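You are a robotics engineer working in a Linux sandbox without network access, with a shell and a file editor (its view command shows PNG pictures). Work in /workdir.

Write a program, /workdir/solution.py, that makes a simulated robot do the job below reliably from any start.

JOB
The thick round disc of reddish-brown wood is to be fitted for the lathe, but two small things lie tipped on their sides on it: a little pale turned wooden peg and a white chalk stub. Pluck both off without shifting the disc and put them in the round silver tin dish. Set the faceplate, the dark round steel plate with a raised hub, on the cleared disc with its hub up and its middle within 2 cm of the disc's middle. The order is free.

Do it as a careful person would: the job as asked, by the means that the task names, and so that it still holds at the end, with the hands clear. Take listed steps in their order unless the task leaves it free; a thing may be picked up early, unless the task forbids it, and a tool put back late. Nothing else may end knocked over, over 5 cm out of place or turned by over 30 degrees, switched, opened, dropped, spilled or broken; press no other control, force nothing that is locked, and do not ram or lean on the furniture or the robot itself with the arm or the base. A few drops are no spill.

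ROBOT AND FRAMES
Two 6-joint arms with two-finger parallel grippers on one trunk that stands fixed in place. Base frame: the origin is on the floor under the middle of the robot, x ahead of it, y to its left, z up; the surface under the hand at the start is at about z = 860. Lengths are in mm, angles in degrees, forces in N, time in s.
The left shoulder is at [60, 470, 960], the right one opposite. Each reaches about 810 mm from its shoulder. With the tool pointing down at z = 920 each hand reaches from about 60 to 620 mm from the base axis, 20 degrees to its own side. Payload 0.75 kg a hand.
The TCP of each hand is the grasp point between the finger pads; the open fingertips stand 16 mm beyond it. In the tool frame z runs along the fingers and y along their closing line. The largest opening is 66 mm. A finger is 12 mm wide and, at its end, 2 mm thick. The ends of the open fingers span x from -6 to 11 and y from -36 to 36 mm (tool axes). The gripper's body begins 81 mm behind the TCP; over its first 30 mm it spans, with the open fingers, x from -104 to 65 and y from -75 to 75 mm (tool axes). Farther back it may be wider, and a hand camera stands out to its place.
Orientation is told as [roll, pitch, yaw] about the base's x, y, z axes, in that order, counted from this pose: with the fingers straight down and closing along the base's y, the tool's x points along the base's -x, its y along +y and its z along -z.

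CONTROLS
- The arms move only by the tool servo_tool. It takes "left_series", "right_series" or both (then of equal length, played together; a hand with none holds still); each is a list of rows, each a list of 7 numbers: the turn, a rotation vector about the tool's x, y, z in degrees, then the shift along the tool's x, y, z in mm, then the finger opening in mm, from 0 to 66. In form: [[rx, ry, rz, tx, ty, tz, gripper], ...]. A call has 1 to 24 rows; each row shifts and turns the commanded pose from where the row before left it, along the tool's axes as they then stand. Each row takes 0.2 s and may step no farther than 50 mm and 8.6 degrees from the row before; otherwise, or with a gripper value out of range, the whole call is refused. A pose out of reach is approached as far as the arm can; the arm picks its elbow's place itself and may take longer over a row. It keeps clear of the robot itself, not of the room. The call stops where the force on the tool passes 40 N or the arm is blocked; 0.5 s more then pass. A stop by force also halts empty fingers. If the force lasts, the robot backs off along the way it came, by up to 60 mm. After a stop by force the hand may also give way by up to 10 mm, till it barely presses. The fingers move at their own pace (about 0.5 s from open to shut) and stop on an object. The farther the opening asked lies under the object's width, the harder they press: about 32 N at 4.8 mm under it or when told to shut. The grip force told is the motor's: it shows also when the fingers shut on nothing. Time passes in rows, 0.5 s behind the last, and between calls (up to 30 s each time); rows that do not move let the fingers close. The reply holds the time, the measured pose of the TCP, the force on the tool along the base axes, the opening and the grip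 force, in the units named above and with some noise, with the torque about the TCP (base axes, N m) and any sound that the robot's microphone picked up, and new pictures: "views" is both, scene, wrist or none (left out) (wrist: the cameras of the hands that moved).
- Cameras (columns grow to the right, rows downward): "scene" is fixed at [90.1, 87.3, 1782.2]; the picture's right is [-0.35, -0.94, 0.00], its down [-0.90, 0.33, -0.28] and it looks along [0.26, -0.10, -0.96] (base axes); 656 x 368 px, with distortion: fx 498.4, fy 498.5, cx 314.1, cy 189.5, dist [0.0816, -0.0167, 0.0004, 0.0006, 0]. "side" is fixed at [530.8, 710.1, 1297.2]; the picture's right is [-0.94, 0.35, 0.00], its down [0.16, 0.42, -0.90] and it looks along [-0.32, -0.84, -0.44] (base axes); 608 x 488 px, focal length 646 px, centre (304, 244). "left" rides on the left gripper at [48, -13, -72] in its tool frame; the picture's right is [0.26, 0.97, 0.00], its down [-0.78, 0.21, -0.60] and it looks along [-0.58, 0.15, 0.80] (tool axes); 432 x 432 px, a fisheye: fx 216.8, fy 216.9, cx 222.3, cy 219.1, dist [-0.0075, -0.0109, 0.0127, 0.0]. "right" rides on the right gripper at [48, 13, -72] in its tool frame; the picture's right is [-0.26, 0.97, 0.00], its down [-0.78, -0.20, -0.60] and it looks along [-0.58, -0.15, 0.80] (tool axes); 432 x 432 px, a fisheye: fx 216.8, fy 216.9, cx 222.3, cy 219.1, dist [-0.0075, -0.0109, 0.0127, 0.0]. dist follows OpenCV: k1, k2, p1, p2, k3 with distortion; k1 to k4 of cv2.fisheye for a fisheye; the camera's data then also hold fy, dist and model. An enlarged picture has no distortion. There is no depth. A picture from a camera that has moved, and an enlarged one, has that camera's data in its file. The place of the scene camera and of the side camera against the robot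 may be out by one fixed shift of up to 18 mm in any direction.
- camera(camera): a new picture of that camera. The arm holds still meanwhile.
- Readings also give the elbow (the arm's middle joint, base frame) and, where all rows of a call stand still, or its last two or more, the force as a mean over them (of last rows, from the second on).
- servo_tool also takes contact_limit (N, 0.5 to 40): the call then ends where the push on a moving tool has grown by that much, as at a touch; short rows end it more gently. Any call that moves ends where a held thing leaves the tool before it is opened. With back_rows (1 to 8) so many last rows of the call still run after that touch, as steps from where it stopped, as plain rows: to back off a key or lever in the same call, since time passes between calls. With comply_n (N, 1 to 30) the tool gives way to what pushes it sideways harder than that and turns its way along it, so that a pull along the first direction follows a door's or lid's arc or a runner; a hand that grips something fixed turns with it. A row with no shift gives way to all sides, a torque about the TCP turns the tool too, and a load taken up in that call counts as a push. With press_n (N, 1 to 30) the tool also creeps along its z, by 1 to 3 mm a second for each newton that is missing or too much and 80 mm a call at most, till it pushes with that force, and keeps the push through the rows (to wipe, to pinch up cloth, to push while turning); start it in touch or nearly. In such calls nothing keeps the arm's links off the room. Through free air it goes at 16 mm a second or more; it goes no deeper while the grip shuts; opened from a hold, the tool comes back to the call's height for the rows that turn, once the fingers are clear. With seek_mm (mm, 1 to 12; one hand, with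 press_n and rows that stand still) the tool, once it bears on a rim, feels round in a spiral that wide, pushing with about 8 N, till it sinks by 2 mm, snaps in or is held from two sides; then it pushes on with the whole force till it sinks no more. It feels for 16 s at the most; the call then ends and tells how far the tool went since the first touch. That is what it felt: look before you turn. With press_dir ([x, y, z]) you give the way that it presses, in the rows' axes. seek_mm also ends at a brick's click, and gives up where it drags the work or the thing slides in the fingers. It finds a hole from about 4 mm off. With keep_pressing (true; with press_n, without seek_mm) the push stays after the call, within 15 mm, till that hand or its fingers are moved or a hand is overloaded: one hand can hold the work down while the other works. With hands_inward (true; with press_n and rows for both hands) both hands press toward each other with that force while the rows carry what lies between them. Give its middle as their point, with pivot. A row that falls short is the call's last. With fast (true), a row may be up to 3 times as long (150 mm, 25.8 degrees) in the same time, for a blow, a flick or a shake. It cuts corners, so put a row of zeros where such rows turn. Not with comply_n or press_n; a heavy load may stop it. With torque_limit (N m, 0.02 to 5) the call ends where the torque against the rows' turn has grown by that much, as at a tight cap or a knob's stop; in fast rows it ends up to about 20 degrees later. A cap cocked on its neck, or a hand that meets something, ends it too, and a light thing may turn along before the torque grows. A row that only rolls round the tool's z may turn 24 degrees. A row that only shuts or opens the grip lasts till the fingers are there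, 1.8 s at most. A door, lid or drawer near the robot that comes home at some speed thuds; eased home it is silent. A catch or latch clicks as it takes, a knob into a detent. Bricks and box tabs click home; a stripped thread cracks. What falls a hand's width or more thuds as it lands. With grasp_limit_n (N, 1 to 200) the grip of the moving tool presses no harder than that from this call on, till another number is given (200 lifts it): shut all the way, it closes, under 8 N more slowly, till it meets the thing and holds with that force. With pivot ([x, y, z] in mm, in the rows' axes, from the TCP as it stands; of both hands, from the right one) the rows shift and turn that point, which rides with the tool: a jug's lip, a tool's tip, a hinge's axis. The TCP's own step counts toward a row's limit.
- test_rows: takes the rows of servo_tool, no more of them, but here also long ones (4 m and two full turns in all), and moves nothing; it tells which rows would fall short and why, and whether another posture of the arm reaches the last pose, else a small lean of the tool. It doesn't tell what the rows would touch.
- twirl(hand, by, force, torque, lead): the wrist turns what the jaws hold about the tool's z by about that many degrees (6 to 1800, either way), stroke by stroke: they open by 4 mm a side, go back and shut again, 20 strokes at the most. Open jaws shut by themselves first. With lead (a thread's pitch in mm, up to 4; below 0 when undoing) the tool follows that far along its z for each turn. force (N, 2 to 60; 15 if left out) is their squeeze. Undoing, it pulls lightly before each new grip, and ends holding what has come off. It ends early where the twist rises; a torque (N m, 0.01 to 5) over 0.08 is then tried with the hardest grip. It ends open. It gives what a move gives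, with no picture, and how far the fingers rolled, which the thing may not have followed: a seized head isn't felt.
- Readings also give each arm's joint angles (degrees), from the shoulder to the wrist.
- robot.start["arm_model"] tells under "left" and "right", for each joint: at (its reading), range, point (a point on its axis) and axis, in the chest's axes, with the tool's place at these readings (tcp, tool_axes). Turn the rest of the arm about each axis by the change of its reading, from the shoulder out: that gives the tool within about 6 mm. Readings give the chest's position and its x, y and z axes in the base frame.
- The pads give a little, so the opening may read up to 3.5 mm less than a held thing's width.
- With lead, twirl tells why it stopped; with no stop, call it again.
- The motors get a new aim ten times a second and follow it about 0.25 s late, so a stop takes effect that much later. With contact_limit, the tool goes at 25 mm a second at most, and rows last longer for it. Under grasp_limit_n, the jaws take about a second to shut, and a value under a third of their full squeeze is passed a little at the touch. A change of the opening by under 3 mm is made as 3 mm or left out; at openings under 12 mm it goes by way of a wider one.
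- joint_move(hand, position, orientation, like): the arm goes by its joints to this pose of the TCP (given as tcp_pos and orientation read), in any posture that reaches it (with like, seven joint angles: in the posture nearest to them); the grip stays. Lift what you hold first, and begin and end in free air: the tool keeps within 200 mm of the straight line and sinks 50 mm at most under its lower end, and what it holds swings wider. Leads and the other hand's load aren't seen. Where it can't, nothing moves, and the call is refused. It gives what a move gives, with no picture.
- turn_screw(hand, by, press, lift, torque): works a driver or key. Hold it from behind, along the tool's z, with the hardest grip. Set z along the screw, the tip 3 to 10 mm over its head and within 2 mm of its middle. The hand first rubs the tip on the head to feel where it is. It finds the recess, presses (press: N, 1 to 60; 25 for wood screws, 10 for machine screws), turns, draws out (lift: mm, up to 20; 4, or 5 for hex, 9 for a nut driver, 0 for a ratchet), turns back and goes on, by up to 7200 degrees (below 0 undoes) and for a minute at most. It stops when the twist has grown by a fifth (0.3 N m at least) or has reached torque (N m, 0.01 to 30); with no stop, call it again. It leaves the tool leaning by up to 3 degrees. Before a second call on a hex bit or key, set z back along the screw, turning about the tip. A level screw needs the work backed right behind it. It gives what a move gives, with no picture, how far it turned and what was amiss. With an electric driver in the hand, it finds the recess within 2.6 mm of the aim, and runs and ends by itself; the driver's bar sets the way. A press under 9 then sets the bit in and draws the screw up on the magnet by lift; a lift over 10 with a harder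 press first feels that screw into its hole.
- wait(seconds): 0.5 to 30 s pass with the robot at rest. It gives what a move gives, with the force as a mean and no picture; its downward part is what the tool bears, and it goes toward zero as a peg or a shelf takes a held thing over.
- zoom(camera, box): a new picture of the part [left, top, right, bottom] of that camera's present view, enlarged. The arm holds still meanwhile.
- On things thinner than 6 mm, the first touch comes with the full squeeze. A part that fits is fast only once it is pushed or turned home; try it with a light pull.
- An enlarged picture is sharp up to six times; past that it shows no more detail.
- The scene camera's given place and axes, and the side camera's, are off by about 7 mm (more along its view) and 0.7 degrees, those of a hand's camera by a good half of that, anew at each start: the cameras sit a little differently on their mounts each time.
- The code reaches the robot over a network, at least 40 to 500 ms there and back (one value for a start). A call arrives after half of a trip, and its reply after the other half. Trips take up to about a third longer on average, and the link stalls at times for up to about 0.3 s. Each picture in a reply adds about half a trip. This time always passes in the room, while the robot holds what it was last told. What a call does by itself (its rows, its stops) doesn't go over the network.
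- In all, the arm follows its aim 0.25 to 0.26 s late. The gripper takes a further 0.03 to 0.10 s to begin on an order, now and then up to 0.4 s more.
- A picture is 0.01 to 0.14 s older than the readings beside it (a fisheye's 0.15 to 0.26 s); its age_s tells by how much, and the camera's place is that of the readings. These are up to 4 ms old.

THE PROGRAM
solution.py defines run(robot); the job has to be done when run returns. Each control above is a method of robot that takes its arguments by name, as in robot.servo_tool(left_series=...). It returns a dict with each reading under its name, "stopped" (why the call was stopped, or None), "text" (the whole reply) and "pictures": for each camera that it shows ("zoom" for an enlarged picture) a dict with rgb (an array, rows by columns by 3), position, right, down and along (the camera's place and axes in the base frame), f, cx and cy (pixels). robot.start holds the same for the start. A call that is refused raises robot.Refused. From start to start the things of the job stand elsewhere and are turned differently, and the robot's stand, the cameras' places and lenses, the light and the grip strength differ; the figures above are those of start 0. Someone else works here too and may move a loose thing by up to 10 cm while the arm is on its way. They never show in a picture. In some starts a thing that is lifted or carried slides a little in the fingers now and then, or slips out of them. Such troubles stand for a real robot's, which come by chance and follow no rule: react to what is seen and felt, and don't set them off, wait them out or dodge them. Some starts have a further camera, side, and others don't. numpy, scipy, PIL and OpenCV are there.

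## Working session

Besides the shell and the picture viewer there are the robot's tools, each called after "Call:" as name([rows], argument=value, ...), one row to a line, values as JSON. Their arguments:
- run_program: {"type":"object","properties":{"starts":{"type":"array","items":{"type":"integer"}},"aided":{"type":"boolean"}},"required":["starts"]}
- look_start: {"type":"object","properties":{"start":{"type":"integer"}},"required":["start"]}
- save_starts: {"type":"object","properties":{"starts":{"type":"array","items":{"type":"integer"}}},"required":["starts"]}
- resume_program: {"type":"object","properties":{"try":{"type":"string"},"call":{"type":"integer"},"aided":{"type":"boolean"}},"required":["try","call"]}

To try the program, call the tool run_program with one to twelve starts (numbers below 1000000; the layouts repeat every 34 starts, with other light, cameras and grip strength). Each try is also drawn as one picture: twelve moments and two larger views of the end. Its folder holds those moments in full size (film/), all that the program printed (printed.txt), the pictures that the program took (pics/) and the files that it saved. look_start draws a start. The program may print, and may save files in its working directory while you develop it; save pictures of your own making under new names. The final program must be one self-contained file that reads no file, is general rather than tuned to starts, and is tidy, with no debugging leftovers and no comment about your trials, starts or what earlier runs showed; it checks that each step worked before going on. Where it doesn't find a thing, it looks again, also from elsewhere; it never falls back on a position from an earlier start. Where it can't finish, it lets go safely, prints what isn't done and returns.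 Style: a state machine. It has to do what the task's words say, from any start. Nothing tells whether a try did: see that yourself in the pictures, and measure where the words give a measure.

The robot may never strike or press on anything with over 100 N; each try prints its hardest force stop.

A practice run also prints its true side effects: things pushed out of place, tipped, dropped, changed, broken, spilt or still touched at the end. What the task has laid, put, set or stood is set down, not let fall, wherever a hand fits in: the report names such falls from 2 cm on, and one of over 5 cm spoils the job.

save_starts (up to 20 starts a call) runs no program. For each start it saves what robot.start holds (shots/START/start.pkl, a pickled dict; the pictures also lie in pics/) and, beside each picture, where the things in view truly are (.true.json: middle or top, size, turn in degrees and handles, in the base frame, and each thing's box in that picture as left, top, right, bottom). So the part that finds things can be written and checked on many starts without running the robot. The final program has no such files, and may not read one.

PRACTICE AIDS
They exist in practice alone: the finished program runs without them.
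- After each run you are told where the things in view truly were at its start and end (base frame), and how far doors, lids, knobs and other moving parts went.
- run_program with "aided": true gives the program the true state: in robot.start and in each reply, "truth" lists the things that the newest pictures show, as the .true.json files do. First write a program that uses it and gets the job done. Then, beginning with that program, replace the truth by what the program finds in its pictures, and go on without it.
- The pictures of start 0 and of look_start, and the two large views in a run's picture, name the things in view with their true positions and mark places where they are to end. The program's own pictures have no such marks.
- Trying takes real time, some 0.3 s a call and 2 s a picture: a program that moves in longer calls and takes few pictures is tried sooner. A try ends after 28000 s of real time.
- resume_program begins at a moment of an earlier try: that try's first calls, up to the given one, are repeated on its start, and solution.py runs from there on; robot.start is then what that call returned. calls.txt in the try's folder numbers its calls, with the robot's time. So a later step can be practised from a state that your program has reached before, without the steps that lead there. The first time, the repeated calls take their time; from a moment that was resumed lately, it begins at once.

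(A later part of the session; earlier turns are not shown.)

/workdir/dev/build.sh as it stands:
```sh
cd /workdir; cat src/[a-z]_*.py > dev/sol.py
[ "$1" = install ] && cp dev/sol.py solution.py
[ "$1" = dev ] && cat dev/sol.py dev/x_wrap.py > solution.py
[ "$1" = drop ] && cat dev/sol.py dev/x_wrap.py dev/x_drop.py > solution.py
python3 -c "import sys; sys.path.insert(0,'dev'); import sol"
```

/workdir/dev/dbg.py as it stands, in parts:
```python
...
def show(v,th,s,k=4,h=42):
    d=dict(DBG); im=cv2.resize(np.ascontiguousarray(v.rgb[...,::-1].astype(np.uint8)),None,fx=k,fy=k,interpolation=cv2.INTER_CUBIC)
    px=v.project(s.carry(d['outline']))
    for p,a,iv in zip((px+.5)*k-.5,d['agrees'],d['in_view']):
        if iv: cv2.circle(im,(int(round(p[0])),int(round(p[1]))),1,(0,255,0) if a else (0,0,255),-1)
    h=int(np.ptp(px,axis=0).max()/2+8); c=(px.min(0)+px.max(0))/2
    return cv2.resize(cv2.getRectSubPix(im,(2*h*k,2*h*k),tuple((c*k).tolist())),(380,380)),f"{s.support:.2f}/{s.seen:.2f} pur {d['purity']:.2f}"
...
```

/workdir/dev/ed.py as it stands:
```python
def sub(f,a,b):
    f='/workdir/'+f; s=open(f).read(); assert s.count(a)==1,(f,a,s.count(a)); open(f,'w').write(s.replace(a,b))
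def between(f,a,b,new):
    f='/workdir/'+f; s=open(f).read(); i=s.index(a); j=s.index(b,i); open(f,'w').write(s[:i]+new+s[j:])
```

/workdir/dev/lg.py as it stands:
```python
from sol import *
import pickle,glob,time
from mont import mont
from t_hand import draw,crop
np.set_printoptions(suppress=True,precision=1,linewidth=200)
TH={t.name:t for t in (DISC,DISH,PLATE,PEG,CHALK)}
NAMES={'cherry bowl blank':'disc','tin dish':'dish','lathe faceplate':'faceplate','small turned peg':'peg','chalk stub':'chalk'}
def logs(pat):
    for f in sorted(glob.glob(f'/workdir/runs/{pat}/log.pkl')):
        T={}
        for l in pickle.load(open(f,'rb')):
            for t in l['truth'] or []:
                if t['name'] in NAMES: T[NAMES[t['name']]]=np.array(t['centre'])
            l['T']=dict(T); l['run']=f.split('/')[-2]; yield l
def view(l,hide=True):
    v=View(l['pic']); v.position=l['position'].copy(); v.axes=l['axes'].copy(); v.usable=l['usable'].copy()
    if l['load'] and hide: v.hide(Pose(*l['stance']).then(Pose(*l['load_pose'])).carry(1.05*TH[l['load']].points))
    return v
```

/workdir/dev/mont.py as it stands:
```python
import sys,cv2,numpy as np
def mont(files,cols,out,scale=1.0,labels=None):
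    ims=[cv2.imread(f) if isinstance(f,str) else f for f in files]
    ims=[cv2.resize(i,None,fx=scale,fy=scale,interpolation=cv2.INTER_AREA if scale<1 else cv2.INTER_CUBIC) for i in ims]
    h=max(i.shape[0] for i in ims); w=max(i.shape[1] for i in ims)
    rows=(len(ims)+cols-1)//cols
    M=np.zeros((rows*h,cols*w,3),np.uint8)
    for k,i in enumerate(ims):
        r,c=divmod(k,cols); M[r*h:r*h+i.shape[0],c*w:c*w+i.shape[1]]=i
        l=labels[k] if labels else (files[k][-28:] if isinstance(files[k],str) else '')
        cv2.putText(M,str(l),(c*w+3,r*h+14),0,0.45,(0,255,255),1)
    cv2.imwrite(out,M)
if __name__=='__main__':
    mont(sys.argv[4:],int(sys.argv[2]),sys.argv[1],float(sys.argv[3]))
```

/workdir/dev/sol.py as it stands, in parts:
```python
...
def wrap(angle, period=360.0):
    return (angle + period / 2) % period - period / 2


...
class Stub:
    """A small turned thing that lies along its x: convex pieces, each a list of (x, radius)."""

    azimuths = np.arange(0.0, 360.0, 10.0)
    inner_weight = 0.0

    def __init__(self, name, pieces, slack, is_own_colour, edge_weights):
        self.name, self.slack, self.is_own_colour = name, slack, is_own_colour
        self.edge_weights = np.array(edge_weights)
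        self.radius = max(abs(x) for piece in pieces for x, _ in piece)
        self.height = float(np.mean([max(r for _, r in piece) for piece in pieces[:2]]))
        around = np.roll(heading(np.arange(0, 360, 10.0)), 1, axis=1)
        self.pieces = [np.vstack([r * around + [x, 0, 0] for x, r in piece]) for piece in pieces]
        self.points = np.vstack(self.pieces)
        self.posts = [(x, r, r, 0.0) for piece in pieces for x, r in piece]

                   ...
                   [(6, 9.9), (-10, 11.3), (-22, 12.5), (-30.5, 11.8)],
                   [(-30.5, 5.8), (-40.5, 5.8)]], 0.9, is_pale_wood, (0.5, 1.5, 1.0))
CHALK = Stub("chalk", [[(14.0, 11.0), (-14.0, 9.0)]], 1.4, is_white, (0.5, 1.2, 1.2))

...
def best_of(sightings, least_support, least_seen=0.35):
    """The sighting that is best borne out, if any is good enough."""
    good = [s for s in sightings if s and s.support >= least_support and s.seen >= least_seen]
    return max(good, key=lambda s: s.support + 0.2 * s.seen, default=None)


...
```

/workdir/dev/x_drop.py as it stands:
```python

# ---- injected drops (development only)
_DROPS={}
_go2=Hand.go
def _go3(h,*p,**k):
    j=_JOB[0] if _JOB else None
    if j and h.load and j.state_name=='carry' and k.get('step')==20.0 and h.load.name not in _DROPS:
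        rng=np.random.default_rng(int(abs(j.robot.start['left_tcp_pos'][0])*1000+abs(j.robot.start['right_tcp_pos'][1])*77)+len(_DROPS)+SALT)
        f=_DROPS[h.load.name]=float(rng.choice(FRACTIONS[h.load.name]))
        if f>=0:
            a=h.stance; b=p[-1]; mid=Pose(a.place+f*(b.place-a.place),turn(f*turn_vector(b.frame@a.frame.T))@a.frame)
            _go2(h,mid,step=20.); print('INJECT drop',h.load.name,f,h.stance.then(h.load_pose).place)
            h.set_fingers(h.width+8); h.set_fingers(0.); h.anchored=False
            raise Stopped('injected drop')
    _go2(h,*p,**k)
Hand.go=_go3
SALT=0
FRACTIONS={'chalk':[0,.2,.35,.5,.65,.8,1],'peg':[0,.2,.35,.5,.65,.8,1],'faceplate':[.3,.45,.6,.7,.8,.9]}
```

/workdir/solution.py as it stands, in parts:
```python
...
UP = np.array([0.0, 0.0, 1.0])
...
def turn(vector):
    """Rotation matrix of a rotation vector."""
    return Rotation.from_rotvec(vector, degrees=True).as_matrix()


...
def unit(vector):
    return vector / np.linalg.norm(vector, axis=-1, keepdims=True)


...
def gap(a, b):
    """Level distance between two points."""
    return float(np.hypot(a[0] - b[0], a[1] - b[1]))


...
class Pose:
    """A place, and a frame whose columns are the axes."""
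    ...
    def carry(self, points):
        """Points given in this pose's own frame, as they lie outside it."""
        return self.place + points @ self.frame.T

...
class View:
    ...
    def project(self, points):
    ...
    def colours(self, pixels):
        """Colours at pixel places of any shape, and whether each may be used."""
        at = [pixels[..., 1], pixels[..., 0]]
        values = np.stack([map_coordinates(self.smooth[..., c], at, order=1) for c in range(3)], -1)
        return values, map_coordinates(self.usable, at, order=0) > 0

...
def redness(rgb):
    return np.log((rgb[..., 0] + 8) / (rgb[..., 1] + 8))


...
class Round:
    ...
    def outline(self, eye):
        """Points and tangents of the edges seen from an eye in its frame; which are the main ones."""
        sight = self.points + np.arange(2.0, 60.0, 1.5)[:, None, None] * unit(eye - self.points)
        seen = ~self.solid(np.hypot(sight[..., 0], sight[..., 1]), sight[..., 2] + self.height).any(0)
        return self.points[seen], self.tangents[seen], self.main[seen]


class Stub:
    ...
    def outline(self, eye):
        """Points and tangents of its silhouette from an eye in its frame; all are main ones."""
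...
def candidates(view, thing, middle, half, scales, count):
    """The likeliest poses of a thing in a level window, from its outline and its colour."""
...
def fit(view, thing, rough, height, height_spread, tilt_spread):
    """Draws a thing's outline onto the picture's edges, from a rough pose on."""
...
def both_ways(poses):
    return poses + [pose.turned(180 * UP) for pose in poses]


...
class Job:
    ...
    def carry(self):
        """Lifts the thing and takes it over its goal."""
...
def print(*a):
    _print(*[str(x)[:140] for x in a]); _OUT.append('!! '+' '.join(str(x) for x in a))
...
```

Call:
run_program(starts=[26,27,28,29,30,31], aided=true)

```text
start 26: the program ran to its end; ended at 470 s after 218 calls; force stops 0; side effects: faceplate tipped; picture: runs/014_start26/film.png
truly, at the start (base frame, mm): small turned peg middle [400.0, 49.0, 922.0], turned -90.0 degrees; tin dish middle [287.0, -142.0, 878.0], turned 62.0 degrees; chalk stub middle [335.0, 50.0, 920.0], turned -90.0 degrees; lathe faceplate middle [366.0, 354.0, 874.0], turned -13.0 degrees; cherry bowl blank middle [370.0, 50.0, 885.0], turned -90.0 degrees; speed dial middle [532.0, 444.0, 967.0], turned to 0.0 degrees (shut 0.0, open 270.0); maple blank middle [600.0, -30.0, 880.0], turned 2.0 degrees; cherry blank middle [605.0, -105.0, 880.0], turned -3.0 degrees; pencil middle [600.0, -180.0, 864.0], turned -5.0 degrees; lathe switch middle [538.0, 491.0, 965.0], turned to -16.0 degrees (shut -16.0, open 16.0); spindle gouge middle [711.0, 187.0, 877.0], turned -1.0 degrees; parting tool middle [711.0, 119.0, 877.0], turned 1.0 degrees; sliding caliper middle [564.0, -330.0, 863.0], turned 90.0 degrees
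truly, at the end (base frame, mm): small turned peg middle [280.0, -149.0, 888.0], turned -86.0 degrees; tin dish middle [287.0, -142.0, 878.0], turned 62.0 degrees; chalk stub middle [268.0, -3.0, 870.0], turned -179.0 degrees; lathe faceplate middle [365.0, 146.0, 901.0], turned -33.0 degrees; cherry bowl blank middle [370.0, 49.0, 885.0], turned -90.0 degrees; speed dial middle [532.0, 444.0, 967.0], turned to 0.0 degrees (shut 0.0, open 270.0); lathe switch middle [538.0, 491.0, 965.0], turned to -16.0 degrees (shut -16.0, open 16.0); caliper slider middle [555.0, -391.0, 864.0], slid to -0.0 (shut 0.0, open 120.0); tailstock screw handwheel middle [650.0, 560.0, 1129.0], turned to -0.0 degrees (shut 0.0, open 360.0); sliding caliper middle [564.0, -330.0, 863.0], turned 90.0 degrees; clump of shavings before the tailstock middle [558.0, 628.0, 869.0], turned -90.0 degrees; tool rest base lever middle [554.0, 789.0, 1000.0], turned to -0.0 degrees (shut 0.0, open 60.0); tailstock middle [655.0, 666.0, 1068.0], slid to 0.0 (shut 0.0, open 200.0); tool rest post lever middle [587.0, 776.0, 1060.0], turned to 0.0 degrees (shut 0.0, open 70.0); half-inch copper pipe middle [615.0, -345.0, 868.0], turned -89.0 degrees; clump of shavings on the lathe bed by the tailstoc middle [619.0, 759.0, 1014.0], turned -90.0 degrees
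truly, parts that move: speed dial turns from 0 (shut) to 270 (open) degrees: 0 at the start, 0 to 0 on the way, 0 at the end; lathe switch turns from -16 (shut) to 16 (open) degrees: -16 at the start, -16 to -16 on the way, -16 at the end; caliper slider slides from 0 (shut) to 120 (open) mm: -0 at the start, -0 to -0 on the way, -0 at the end; tailstock screw handwheel turns from 0 (shut) to 360 (open) degrees: -0 at the start, -0 to -0 on the way, -0 at the end; tool rest base lever turns from 0 (shut) to 60 (open) degrees: -0 at the start, -0 to -0 on the way, -0 at the end; tailstock slides from 0 (shut) to 200 (open) mm: 0 at the start, 0 to 0 on the way, 0 at the end; tool rest post lever turns from 0 (shut) to 70 (open) degrees: 0 at the start, 0 to 0 on the way, 0 at the end; tailstock lever turns from 0 (shut) to 60 (open) degrees: -0 at the start, -0 to -0 on the way, -0 at the end
INJECT drop chalk 0.2 [320.4  14.6 969.8]
In state carry: injected drop
In state find: the chalk is not seen where it was expected
In state reach: the chalk has turned
In state reach: the chalk has turned
In state reach: the chalk has turned
In state reach: the chalk has turned
In state reach: the chalk has turned
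In state find: the chalk is not seen where it was expected
In state find: the chalk is not seen where it was expected
In state reach: the chalk is not seen where it was expected
INJECT drop peg 0.2 [375.6  11.6 949. ]
In state carry: injected drop
INJECT drop faceplate 0.7 [367.6 138.6 928.6]
In state carry: injected drop
The faceplate is nowhere to be seen.
Not done: the chalk was not seen in its place at the dish.
Not done: the faceplate was not seen in its place at the disc.

start 27: the program ran to its end; ended at 473 s after 233 calls; force stops 0; side effects: none; picture: runs/014_start27/film.png
truly, at the start (base frame, mm): small turned peg middle [400.0, 49.0, 922.0], turned -90.0 degrees; tin dish middle [315.0, -247.0, 878.0], turned -62.0 degrees; chalk stub middle [335.0, 50.0, 920.0], turned -90.0 degrees; lathe faceplate middle [319.0, 244.0, 874.0], turned 63.0 degrees; cherry bowl blank middle [370.0, 50.0, 885.0], turned -90.0 degrees; maple blank middle [600.0, -30.0, 880.0], turned 2.0 degrees; cherry blank middle [605.0, -105.0, 880.0], turned -3.0 degrees; pencil middle [600.0, -180.0, 864.0], turned -5.0 degrees; spindle gouge middle [711.0, 187.0, 877.0], turned -1.0 degrees; sliding caliper middle [564.0, -330.0, 863.0], turned 90.0 degrees; parting tool middle [711.0, 119.0, 877.0], turned 1.0 degrees
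truly, at the end (base frame, mm): small turned peg middle [355.0, -129.0, 873.0], turned -88.0 degrees; tin dish middle [315.0, -247.0, 878.0], turned -62.0 degrees; chalk stub middle [303.0, -82.0, 869.0], turned 113.0 degrees; lathe faceplate middle [371.0, 49.0, 924.0], turned 22.0 degrees; cherry bowl blank middle [370.0, 50.0, 885.0], turned -90.0 degrees; caliper slider middle [555.0, -391.0, 864.0], slid to -0.0 (shut 0.0, open 120.0); sliding caliper middle [564.0, -330.0, 863.0], turned 90.0 degrees; half-inch copper pipe middle [615.0, -345.0, 868.0], turned -89.0 degrees
truly, parts that move: caliper slider slides from 0 (shut) to 120 (open) mm: -0 at the start, -0 to -0 on the way, -0 at the end; tool rest base lever turns from 0 (shut) to 60 (open) degrees: -0 at the start, -0 to -0 on the way, -0 at the end; tailstock slides from 0 (shut) to 200 (open) mm: 0 at the start, 0 to 0 on the way, 0 at the end; speed dial turns from 0 (shut) to 270 (open) degrees: 0 at the start, 0 to 0 on the way, 0 at the end; lathe switch turns from -16 (shut) to 16 (open) degrees: -16 at the start, -16 to -16 on the way, -16 at the end; tailstock screw handwheel turns from 0 (shut) to 360 (open) degrees: -0 at the start, -0 to -0 on the way, -0 at the end; tool rest post lever turns from 0 (shut) to 70 (open) degrees: 0 at the start, 0 to 0 on the way, 0 at the end; tool rest turns from -60 (shut) to 60 (open) degrees: -0 at the start, -0 to -0 on the way, -0 at the end
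INJECT drop chalk 0.5 [ 319.2 -107.5  980.9]
In state carry: injected drop
In state find: the chalk is not seen where it was expected
In state find: the chalk is not seen where it was expected
In state find: the chalk is not seen where it was expected
In state find: the chalk is not seen where it was expected
In state find: the chalk is not seen where it was expected
In state find: the chalk is not seen where it was expected
In state find: the chalk is not seen where it was expected
In state find: the chalk is not seen where it was expected
In state find: the chalk is not seen where it was expected
INJECT drop peg 0.5 [ 352.6 -113.9  961.9]
In state carry: injected drop
In state find: the peg is not seen where it was expected
In state find: the peg is not seen where it was expected
In state find: the peg is not seen where it was expected
In state reach: the peg is not seen where it was expected
In state find: the peg is not seen where it was expected
In state find: the peg is not seen where it was expected
In state find: the peg is not seen where it was expected
In state find: the peg is not seen where it was expected
In state find: the peg is not seen where it was expected
In state reach: the faceplate has moved
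INJECT drop faceplate 0.3 [326.1 160.9 927.5]
In state carry: injected drop
In state carry: stopped in row 7 (left hand): the held thing left the tool; the commanded pose is now the measured one
Not done: the chalk was not seen in its place at the dish.
Not done: the peg was not seen in its place at the dish.

start 28: the program ran to its end; ended at 390 s after 222 calls; force stops 0; side effects: none; picture: runs/014_start28/film.png
truly, at the start (base frame, mm): small turned peg middle [450.0, 49.0, 922.0], turned -90.0 degrees; tin dish middle [426.0, -208.0, 878.0], turned -46.0 degrees; chalk stub middle [385.0, 50.0, 920.0], turned -90.0 degrees; lathe faceplate middle [351.0, 337.0, 874.0], turned 136.0 degrees; cherry bowl blank middle [420.0, 50.0, 885.0], turned -90.0 degrees; speed dial middle [582.0, 444.0, 967.0], turned to 0.0 degrees (shut 0.0, open 270.0); maple blank middle [650.0, -30.0, 880.0], turned 2.0 degrees; cherry blank middle [655.0, -105.0, 880.0], turned -3.0 degrees; pencil middle [650.0, -180.0, 864.0], turned -5.0 degrees; lathe switch middle [587.0, 492.0, 965.0], turned to -16.0 degrees (shut -16.0, open 16.0)
truly, at the end (base frame, mm): small turned peg middle [448.0, -99.0, 873.0], turned -70.0 degrees; tin dish middle [426.0, -208.0, 878.0], turned -46.0 degrees; chalk stub middle [419.0, -213.0, 874.0], turned -75.0 degrees; lathe faceplate middle [421.0, 52.0, 924.0], turned 106.0 degrees; cherry bowl blank middle [420.0, 50.0, 885.0], turned -90.0 degrees; speed dial middle [582.0, 444.0, 967.0], turned to 0.0 degrees (shut 0.0, open 270.0); lathe switch middle [587.0, 492.0, 965.0], turned to -16.0 degrees (shut -16.0, open 16.0); caliper slider middle [606.0, -391.0, 864.0], slid to -0.0 (shut 0.0, open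 120.0); clump of shavings before the tailstock middle [608.0, 628.0, 869.0], turned -90.0 degrees; sliding caliper middle [614.0, -330.0, 863.0], turned 90.0 degrees; tailstock screw handwheel middle [699.0, 560.0, 1129.0], turned to -0.0 degrees (shut 0.0, open 360.0); tool rest base lever middle [604.0, 789.0, 1000.0], turned to -0.0 degrees (shut 0.0, open 60.0)
truly, parts that move: speed dial turns from 0 (shut) to 270 (open) degrees: 0 at the start, 0 to 0 on the way, 0 at the end; lathe switch turns from -16 (shut) to 16 (open) degrees: -16 at the start, -16 to -16 on the way, -16 at the end; caliper slider slides from 0 (shut) to 120 (open) mm: -0 at the start, -0 to -0 on the way, -0 at the end; tailstock screw handwheel turns from 0 (shut) to 360 (open) degrees: -0 at the start, -0 to -0 on the way, -0 at the end; tool rest base lever turns from 0 (shut) to 60 (open) degrees: -0 at the start, -0 to -0 on the way, -0 at the end
INJECT drop chalk 0.0 [382.8  48.9 962.3]
In state carry: injected drop
INJECT drop peg 0.5 [440.9 -75.6 946.4]
In state carry: injected drop
In state reach: the peg is not seen where it was expected
In state reach: the peg is not seen where it was expected
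In state reach: the peg is not seen where it was expected
In state reach: the peg is not seen where it was expected
In state reach: the peg is not seen where it was expected
In state reach: the peg is not seen where it was expected
In state reach: the peg is not seen where it was expected
In state reach: the peg is not seen where it was expected
In state reach: the peg is not seen where it was expected
INJECT drop faceplate 0.6 [392.1 167.8 927.6]
In state carry: injected drop
Not done: the peg was not seen in its place at the dish.

start 29: the program ran to its end; ended at 492 s after 224 calls; force stops 0; side effects: none; picture: runs/014_start29/film.png
truly, at the start (base frame, mm): small turned peg middle [400.0, -51.0, 922.0], turned -90.0 degrees; tin dish middle [379.0, -212.0, 878.0], turned 142.0 degrees; chalk stub middle [335.0, -50.0, 920.0], turned -90.0 degrees; lathe faceplate middle [326.0, 117.0, 874.0], turned -27.0 degrees; cherry bowl blank middle [370.0, -50.0, 885.0], turned -90.0 degrees; maple blank middle [600.0, -130.0, 880.0], turned 2.0 degrees; cherry blank middle [605.0, -205.0, 880.0], turned -3.0 degrees; speed dial middle [532.0, 344.0, 967.0], turned to 0.0 degrees (shut 0.0, open 270.0); pencil middle [600.0, -280.0, 864.0], turned -5.0 degrees; lathe switch middle [538.0, 391.0, 965.0], turned to -16.0 degrees (shut -16.0, open 16.0); sliding caliper middle [564.0, -430.0, 863.0], turned 90.0 degrees
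truly, at the end (base frame, mm): small turned peg middle [380.0, -160.0, 873.0], turned 168.0 degrees; tin dish middle [378.0, -212.0, 878.0], turned 142.0 degrees; chalk stub middle [369.0, -213.0, 874.0], turned -87.0 degrees; lathe faceplate middle [372.0, -50.0, 924.0], turned -68.0 degrees; cherry bowl blank middle [371.0, -50.0, 885.0], turned -90.0 degrees; lathe switch middle [538.0, 391.0, 965.0], turned to -16.0 degrees (shut -16.0, open 16.0); speed dial middle [532.0, 344.0, 967.0], turned to 0.0 degrees (shut 0.0, open 270.0); tool rest base lever middle [554.0, 689.0, 1000.0], turned to -0.0 degrees (shut 0.0, open 60.0); clump of shavings before the tailstock middle [558.0, 528.0, 869.0], turned -90.0 degrees; caliper slider middle [555.0, -491.0, 864.0], slid to -0.0 (shut 0.0, open 120.0); sliding caliper middle [564.0, -430.0, 863.0], turned 90.0 degrees; tailstock screw handwheel middle [650.0, 460.0, 1129.0], turned to -0.0 degrees (shut 0.0, open 360.0); tailstock middle [655.0, 566.0, 1068.0], slid to 0.0 (shut 0.0, open 200.0); half-inch copper pipe middle [615.0, -445.0, 868.0], turned -89.0 degrees; clump of shavings before the tool rest middle [545.0, 738.0, 868.0], turned -90.0 degrees; tailstock lever middle [716.0, 544.0, 1045.0], turned to -0.0 degrees (shut 0.0, open 60.0)
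truly, parts that move: speed dial turns from 0 (shut) to 270 (open) degrees: 0 at the start, 0 to 0 on the way, 0 at the end; lathe switch turns from -16 (shut) to 16 (open) degrees: -16 at the start, -16 to -16 on the way, -16 at the end; caliper slider slides from 0 (shut) to 120 (open) mm: -0 at the start, -0 to -0 on the way, -0 at the end; tool rest base lever turns from 0 (shut) to 60 (open) degrees: -0 at the start, -0 to -0 on the way, -0 at the end; tailstock screw handwheel turns from 0 (shut) to 360 (open) degrees: -0 at the start, -0 to -0 on the way, -0 at the end; tailstock slides from 0 (shut) to 200 (open) mm: 0 at the start, 0 to 0 on the way, 0 at the end; tailstock lever turns from 0 (shut) to 60 (open) degrees: -0 at the start, -0 to -0 on the way, -0 at the end; tool rest post lever turns from 0 (shut) to 70 (open) degrees: 0 at the start, 0 to 0 on the way, 0 at the end
INJECT drop chalk 0.0 [340.6 -57.3 974.1]
In state carry: injected drop
INJECT drop peg 0.5 [ 396.3 -140.9  957.3]
In state carry: injected drop
In state find: the peg is not seen where it was expected
In state find: the peg is not seen where it was expected
In state find: the peg is not seen where it was expected
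In state find: the peg is not seen where it was expected
In state find: the peg is not seen where it was expected
In state find: the peg is not seen where it was expected
In state find: the peg is not seen where it was expected
In state find: the peg is not seen where it was expected
In state find: the peg is not seen where it was expected
INJECT drop faceplate 0.8 [362.8 -23.7 924.1]
In state carry: injected drop
Not done: the peg was not seen in its place at the dish.

start 30: the program ran to its end; ended at 366 s after 205 calls; force stops 0; side effects: none; picture: runs/014_start30/film.png
truly, at the start (base frame, mm): small turned peg middle [400.0, 49.0, 922.0], turned -90.0 degrees; tin dish middle [319.0, -154.0, 878.0], turned 39.0 degrees; chalk stub middle [335.0, 50.0, 920.0], turned -90.0 degrees; lathe faceplate middle [369.0, 342.0, 874.0], turned -81.0 degrees; cherry bowl blank middle [370.0, 50.0, 885.0], turned -90.0 degrees; speed dial middle [532.0, 444.0, 967.0], turned to 0.0 degrees (shut 0.0, open 270.0); maple blank middle [600.0, -30.0, 880.0], turned 2.0 degrees; cherry blank middle [605.0, -105.0, 880.0], turned -3.0 degrees; pencil middle [600.0, -180.0, 864.0], turned -5.0 degrees; lathe switch middle [537.0, 492.0, 965.0], turned to -16.0 degrees (shut -16.0, open 16.0); spindle gouge middle [711.0, 187.0, 877.0], turned -1.0 degrees
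truly, at the end (base frame, mm): small turned peg middle [502.0, -67.0, 873.0], turned -84.0 degrees; tin dish middle [319.0, -154.0, 878.0], turned 39.0 degrees; chalk stub middle [307.0, -157.0, 874.0], turned -93.0 degrees; lathe faceplate middle [373.0, 50.0, 924.0], turned -147.0 degrees; cherry bowl blank middle [370.0, 50.0, 885.0], turned -90.0 degrees; speed dial middle [532.0, 444.0, 967.0], turned to 0.0 degrees (shut 0.0, open 270.0); lathe switch middle [537.0, 492.0, 965.0], turned to -16.0 degrees (shut -16.0, open 16.0); caliper slider middle [556.0, -391.0, 864.0], slid to -0.0 (shut 0.0, open 120.0); clump of shavings before the tailstock middle [558.0, 628.0, 869.0], turned -90.0 degrees; sliding caliper middle [564.0, -330.0, 863.0], turned 90.0 degrees; tool rest base lever middle [554.0, 789.0, 1000.0], turned to -0.0 degrees (shut 0.0, open 60.0); half-inch copper pipe middle [615.0, -345.0, 868.0], turned -89.0 degrees
truly, parts that move: speed dial turns from 0 (shut) to 270 (open) degrees: 0 at the start, 0 to 0 on the way, 0 at the end; lathe switch turns from -16 (shut) to 16 (open) degrees: -16 at the start, -16 to -16 on the way, -16 at the end; caliper slider slides from 0 (shut) to 120 (open) mm: -0 at the start, -0 to -0 on the way, -0 at the end; tool rest base lever turns from 0 (shut) to 60 (open) degrees: -0 at the start, -0 to -0 on the way, -0 at the end; tailstock screw handwheel turns from 0 (shut) to 360 (open) degrees: -0 at the start, -0 to -0 on the way, -0 at the end; tailstock slides from 0 (shut) to 200 (open) mm: 0 at the start, 0 to 0 on the way, 0 at the end; tool rest post lever turns from 0 (shut) to 70 (open) degrees: 0 at the start, 0 to 0 on the way, 0 at the end; tool rest turns from -60 (shut) to 60 (open)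 degrees: -0 at the start, -0 to -0 on the way, -0 at the end
INJECT drop chalk 0.0 [332.2  45.9 968.4]
In state carry: injected drop
INJECT drop peg 0.8 [ 341.9 -117.6  958. ]
In state carry: injected drop
In state reach: the peg is not seen where it was expected
In state reach: the peg is not seen where it was expected
In state reach: the peg is not seen where it was expected
In state reach: the peg is not seen where it was expected
In state reach: the peg is not seen where it was expected
In state reach: the peg is not seen where it was expected
In state reach: the peg is not seen where it was expected
In state reach: the peg is not seen where it was expected
In state reach: the peg is not seen where it was expected
INJECT drop faceplate 0.45 [363.  201.6 930.5]
In state carry: injected drop
Not done: the peg was not seen in its place at the dish.

start 31: the program ran to its end; ended at 382 s after 205 calls; force stops 0; side effects: none; picture: runs/014_start31/film.png
truly, at the start (base frame, mm): small turned peg middle [400.0, -1.0, 922.0], turned -90.0 degrees; tin dish middle [360.0, -251.0, 878.0], turned 92.0 degrees; chalk stub middle [335.0, 0.0, 920.0], turned -90.0 degrees; lathe faceplate middle [417.0, 307.0, 874.0], turned -98.0 degrees; cherry bowl blank middle [370.0, 0.0, 885.0], turned -90.0 degrees; speed dial middle [532.0, 394.0, 967.0], turned to 0.0 degrees (shut 0.0, open 270.0); lathe switch middle [538.0, 441.0, 965.0], turned to -16.0 degrees (shut -16.0, open 16.0); maple blank middle [600.0, -80.0, 880.0], turned 2.0 degrees; cherry blank middle [605.0, -155.0, 880.0], turned -3.0 degrees; spindle gouge middle [711.0, 137.0, 877.0], turned -1.0 degrees; pencil middle [600.0, -230.0, 864.0], turned -5.0 degrees; parting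 tool middle [711.0, 69.0, 877.0], turned 1.0 degrees
truly, at the end (base frame, mm): small turned peg middle [352.0, -257.0, 888.0], turned -88.0 degrees; tin dish middle [360.0, -251.0, 878.0], turned 93.0 degrees; chalk stub middle [282.0, -198.0, 875.0], turned 6.0 degrees; lathe faceplate middle [370.0, 1.0, 924.0], turned -161.0 degrees; cherry bowl blank middle [370.0, 0.0, 885.0], turned -90.0 degrees; lathe switch middle [538.0, 441.0, 965.0], turned to -16.0 degrees (shut -16.0, open 16.0); speed dial middle [532.0, 394.0, 967.0], turned to 0.0 degrees (shut 0.0, open 270.0); caliper slider middle [555.0, -441.0, 864.0], slid to -0.0 (shut 0.0, open 120.0); clump of shavings before the tailstock middle [558.0, 578.0, 869.0], turned -90.0 degrees; sliding caliper middle [564.0, -380.0, 863.0], turned 90.0 degrees; tool rest base lever middle [554.0, 739.0, 1000.0], turned to -0.0 degrees (shut 0.0, open 60.0); tailstock screw handwheel middle [650.0, 510.0, 1129.0], turned to -0.0 degrees (shut 0.0, open 360.0); tool rest post lever middle [587.0, 726.0, 1060.0], turned to 0.0 degrees (shut 0.0, open 70.0); tailstock middle [655.0, 616.0, 1068.0], slid to 0.0 (shut 0.0, open 200.0); clump of shavings on the lathe bed by the tailstoc middle [619.0, 709.0, 1014.0], turned -90.0 degrees; tool rest middle [601.0, 754.0, 1104.0], turned to -0.0 degrees (shut -60.0, open 60.0)
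truly, parts that move: speed dial turns from 0 (shut) to 270 (open) degrees: 0 at the start, 0 to 0 on the way, 0 at the end; lathe switch turns from -16 (shut) to 16 (open) degrees: -16 at the start, -16 to -16 on the way, -16 at the end; tool rest base lever turns from 0 (shut) to 60 (open) degrees: -0 at the start, -0 to -0 on the way, -0 at the end; tailstock screw handwheel turns from 0 (shut) to 360 (open) degrees: -0 at the start, -0 to -0 on the way, -0 at the end; tool rest post lever turns from 0 (shut) to 70 (open) degrees: 0 at the start, 0 to 0 on the way, 0 at the end; tailstock slides from 0 (shut) to 200 (open) mm: 0 at the start, 0 to 0 on the way, 0 at the end; tool rest turns from -60 (shut) to 60 (open) degrees: -0 at the start, -0 to -0 on the way, -0 at the end; caliper slider slides from 0 (shut) to 120 (open) mm: -0 at the start, -0 to -0 on the way, -0 at the end
INJECT drop chalk 0.8 [ 334.8 -219.4  971.2]
In state carry: injected drop
In state reach: the chalk has turned
In state reach: the chalk has moved
In state reach: the chalk has turned
In state reach: the chalk has turned
In state reach: the chalk has turned
In state reach: the chalk has turned
In state reach: the chalk has turned
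In state reach: the chalk has moved
In state reach: the chalk has turned
INJECT drop peg 0.0 [396.2   5.2 938.2]
In state carry: injected drop
INJECT drop faceplate 0.45 [392.5 172.8 926.8]
In state carry: injected drop
In state reach: the faceplate has moved
Not done: the chalk was not seen in its place at the dish.
```

```bash
cd /workdir && cp dev/sol_v1.py solution.py; cd dev; cat > t_bench.py <<'EOF'
import dbg,sol
from lg import *
import sys
def share(view,thing,s):
    eye=(view.position-s.place)@s.frame; o,t,_=thing.outline(eye); n=unit(np.cross(t,eye)); n*=np.sign((n*o).sum(1))[:,None]
    i=view.colours(view.project(s.carry(o-4*n)))[0]; out,u=view.colours(view.project(s.carry(o+4*n)))
    return (u&thing.is_own_colour(i)).mean(),(u&(redness(out)>np.maximum(redness(i),.05)+.17)).mean()
def bench_cases(pat):
    for l in logs(pat):
        for n in ('chalk','peg'):
            T=l['T'].get(n)
            if l['load'] or T is None or T[2]>880 or gap(T,l['T']['dish'])<40 or l['call']==0: continue
            if n not in [NAMES.get(t['name']) for t in l['truth'] or []]: continue
            P=Pose(*l['stance']); c=P.place+P.frame[:,2]*(P.place[2]-870)/-P.frame[2,2]
            if gap(c,T)<90: yield l,n
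if __name__=='__main__':
  ims=[];lab=[];seen=set()
  for l,n in bench_cases('014_*'):
    key=(l['run'],n,l['state'] if l['state']!='search' else 'find')
    if key in seen: continue
    seen.add(key); v=view(l); th=TH[n]; m=np.r_[l['T'][n][:2],l['bench']+th.height]
    C=both_ways(candidates(v,th,m,25,[1.],3)+[Pose(m,turn(a*UP)) for a in range(0,180,30)])
    F=[(dbg.fit(v,th,q,m[2],3,1),q) for q in C]; F=[f for f in F if f[0] and gap(f[0].place,m)<25]
    if not F: print('none',key); continue
    q=max(F,key=lambda f:f[0].support+.2*f[0].seen)[1]; s=dbg.fit(v,th,q,m[2],3,1); im,tx=dbg.show(v,th,s); ims.append(im); lab.append(f"{l['run'][9:]}:{l['call']} {tx[:9]} p{tx[-4:]} %.2f %.2f"%share(v,th,s))
  mont(ims,5,'m.png',.8,labels=lab)
EOF
python3 t_bench.py
```

```text
(no output)
```

View /workdir/dev/m.png

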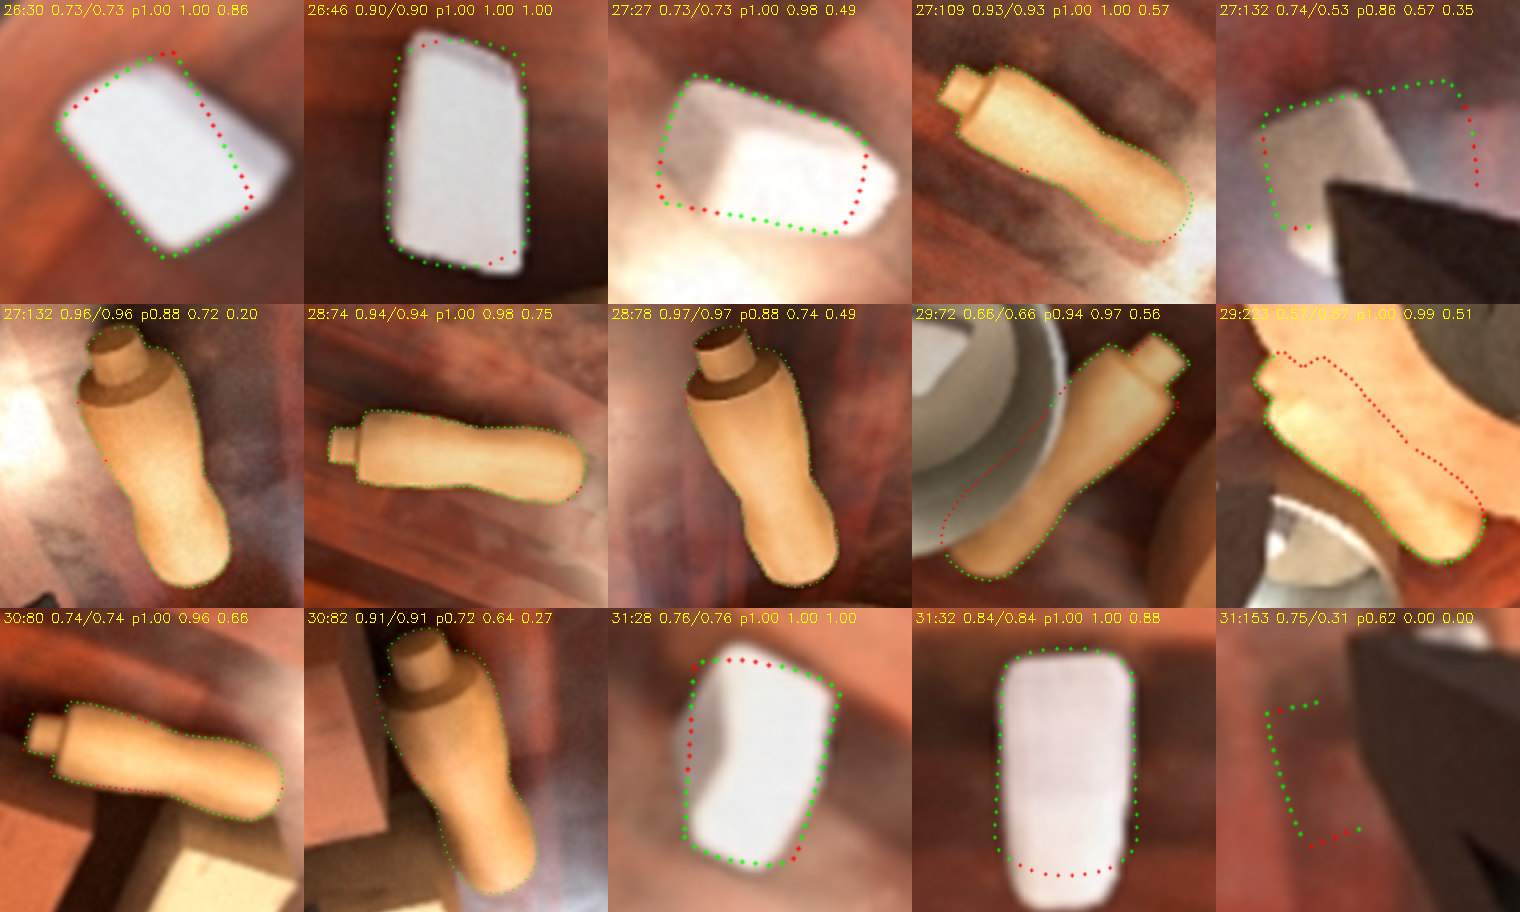

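```bash
cd /workdir && python3 - <<'EOF'
import sys; sys.path.insert(0,'dev')
from ed import *
f='src/c_things.py'
sub(f,'''    """A small turned thing that lies along its x: convex pieces, each a list of (x, radius)."""
''','''    """A small thing that lies along its x: convex pieces, each a list of (x, half width).

    Its cross-section is a circle where squareness is 2, and nears a square as that grows.
    """
''')
sub(f,'name, pieces, slack, is_own','name, pieces, squareness, slack, is_own')
sub(f,'''axis=1)
        self.pieces''','''axis=1)
        around /= np.linalg.norm(around, ord=squareness, axis=1, keepdims=True)
        self.pieces''')
sub(f,'(-40.5, 5.8)]], 0.9,','(-40.5, 5.8)]], 2, 0.9,')
sub(f,'(-14.0, 9.0)]], 1.4,','(-14.0, 9.0)]], 5, 1.4,')
EOF
sh dev/build.sh; cd dev; cat > t_chalk.py <<'EOF'
from lg import *
import sol,t_bench
from multiprocessing import Pool
C=[]
for i,(l,n) in enumerate(t_bench.bench_cases('014_*')):
    if n=='chalk' and i%2==0 and l['call']<110: C.append(('bench'+l['run'][9:],l,np.r_[l['T'][n][:2],l['bench']+10],None))
for i,l in enumerate(logs('01[34]_*')):
    if l['load'] or 'chalk' not in l['known']: continue
    if l['lies_on']['chalk']=='disc' and l['state']=='reach' and i%3==0: C.append(('disc',l,np.r_[l['known']['chalk'][0][:2],l['bench']+60],Pose(*l['known']['chalk']).azimuth))
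    if l['lies_on']['chalk']=='dish' and l['lies_on']['peg']=='disc' and l['state']=='confirm': C.append(('dish',l,np.r_[l['known']['chalk'][0][:2],l['bench']+14],Pose(*l['known']['chalk']).azimuth))
def one(a):
    k,th=a; tag,l,m,az=C[k]; th=Stub('chalk',*th,is_white,(0.5,1.2,1.2)); v=view(l); m=m.copy(); m[2]+=th.height-10
    R=both_ways(candidates(v,th,m,22,[1.],2)+([Pose(m,turn(az*UP))] if az is not None else []))
    f=best_of([f for f in (fit(v,th,q,m[2],2 if tag!='disc' else .5,1) for q in R) if f and gap(f.place,m)<25],0,.45)
    return (f.support,wrap(f.azimuth-(az if az is not None else l['yaw'] if 'yaw' in l else 0),180)) if f else (0,0)
if __name__=='__main__':
  print(len(C))
  with Pool(2) as p:
    for th in (([[(14,11),(-14,9)]],2,1.4),([[(14,11),(-14,9)]],5,1.4),([[(15.5,10.5),(-15.5,8.5)]],5,1.4),([[(16.5,9),(14,10.7),(-14,8.7),(-16.5,7)]],5,1.4),([[(16.5,9),(14,10.7),(-14,8.7),(-16.5,7)]],8,1.4),([[(16,10.3),(-16,8)]],8,1.4)):
        R=p.map(one,[(k,th) for k in range(len(C))]); o=''
        for tag in sorted({c[0] for c in C}):
            s=np.array([r[0] for r,c in zip(R,C) if c[0]==tag]); o+=f' | {tag} {np.percentile(s,15):.2f} {np.median(s):.2f}'
        print(th,o)
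EOF
python3 t_chalk.py
```

```text
75
([[(14, 11), (-14, 9)]], 2, 1.4)  | bench26 0.67 0.71 | bench27 0.56 0.71 | bench31 0.77 0.81 | disc 0.88 0.90 | dish 0.72 0.80
([[(14, 11), (-14, 9)]], 5, 1.4)  | bench26 0.69 0.71 | bench27 0.54 0.62 | bench31 0.75 0.77 | disc 0.85 0.88 | dish 0.73 0.75
([[(15.5, 10.5), (-15.5, 8.5)]], 5, 1.4)  | bench26 0.70 0.77 | bench27 0.63 0.78 | bench31 0.66 0.86 | disc 0.83 0.85 | dish 0.73 0.77
([[(16.5, 9), (14, 10.7), (-14, 8.7), (-16.5, 7)]], 5, 1.4)  | bench26 0.73 0.75 | bench27 0.66 0.80 | bench31 0.71 0.87 | disc 0.81 0.87 | dish 0.69 0.75
([[(16.5, 9), (14, 10.7), (-14, 8.7), (-16.5, 7)]], 8, 1.4)  | bench26 0.66 0.76 | bench27 0.60 0.74 | bench31 0.73 0.83 | disc 0.79 0.85 | dish 0.70 0.74
([[(16, 10.3), (-16, 8)]], 8, 1.4)  | bench26 0.69 0.78 | bench27 0.67 0.78 | bench31 0.75 0.87 | disc 0.84 0.86 | dish 0.75 0.79
```

```bash
cd /workdir; wc -l src/*.py; cat dev/build.sh; ls
```

```text
   98 src/a_base.py
  160 src/b_view.py
  119 src/c_things.py
  119 src/d_find.py
  159 src/e_arm.py
  129 src/f_hand.py
  106 src/g_plan.py
  156 src/h_scene.py
  299 src/i_job.py
 1345 total
cd /workdir; cat src/[a-z]_*.py > dev/sol.py
[ "$1" = install ] && cp dev/sol.py solution.py
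[ "$1" = dev ] && cat dev/sol.py dev/x_wrap.py > solution.py
[ "$1" = drop ] && cat dev/sol.py dev/x_wrap.py dev/x_drop.py > solution.py
python3 -c "import sys; sys.path.insert(0,'dev'); import sol"
dev
pics
runs
shots
solution.py
src
start0
```

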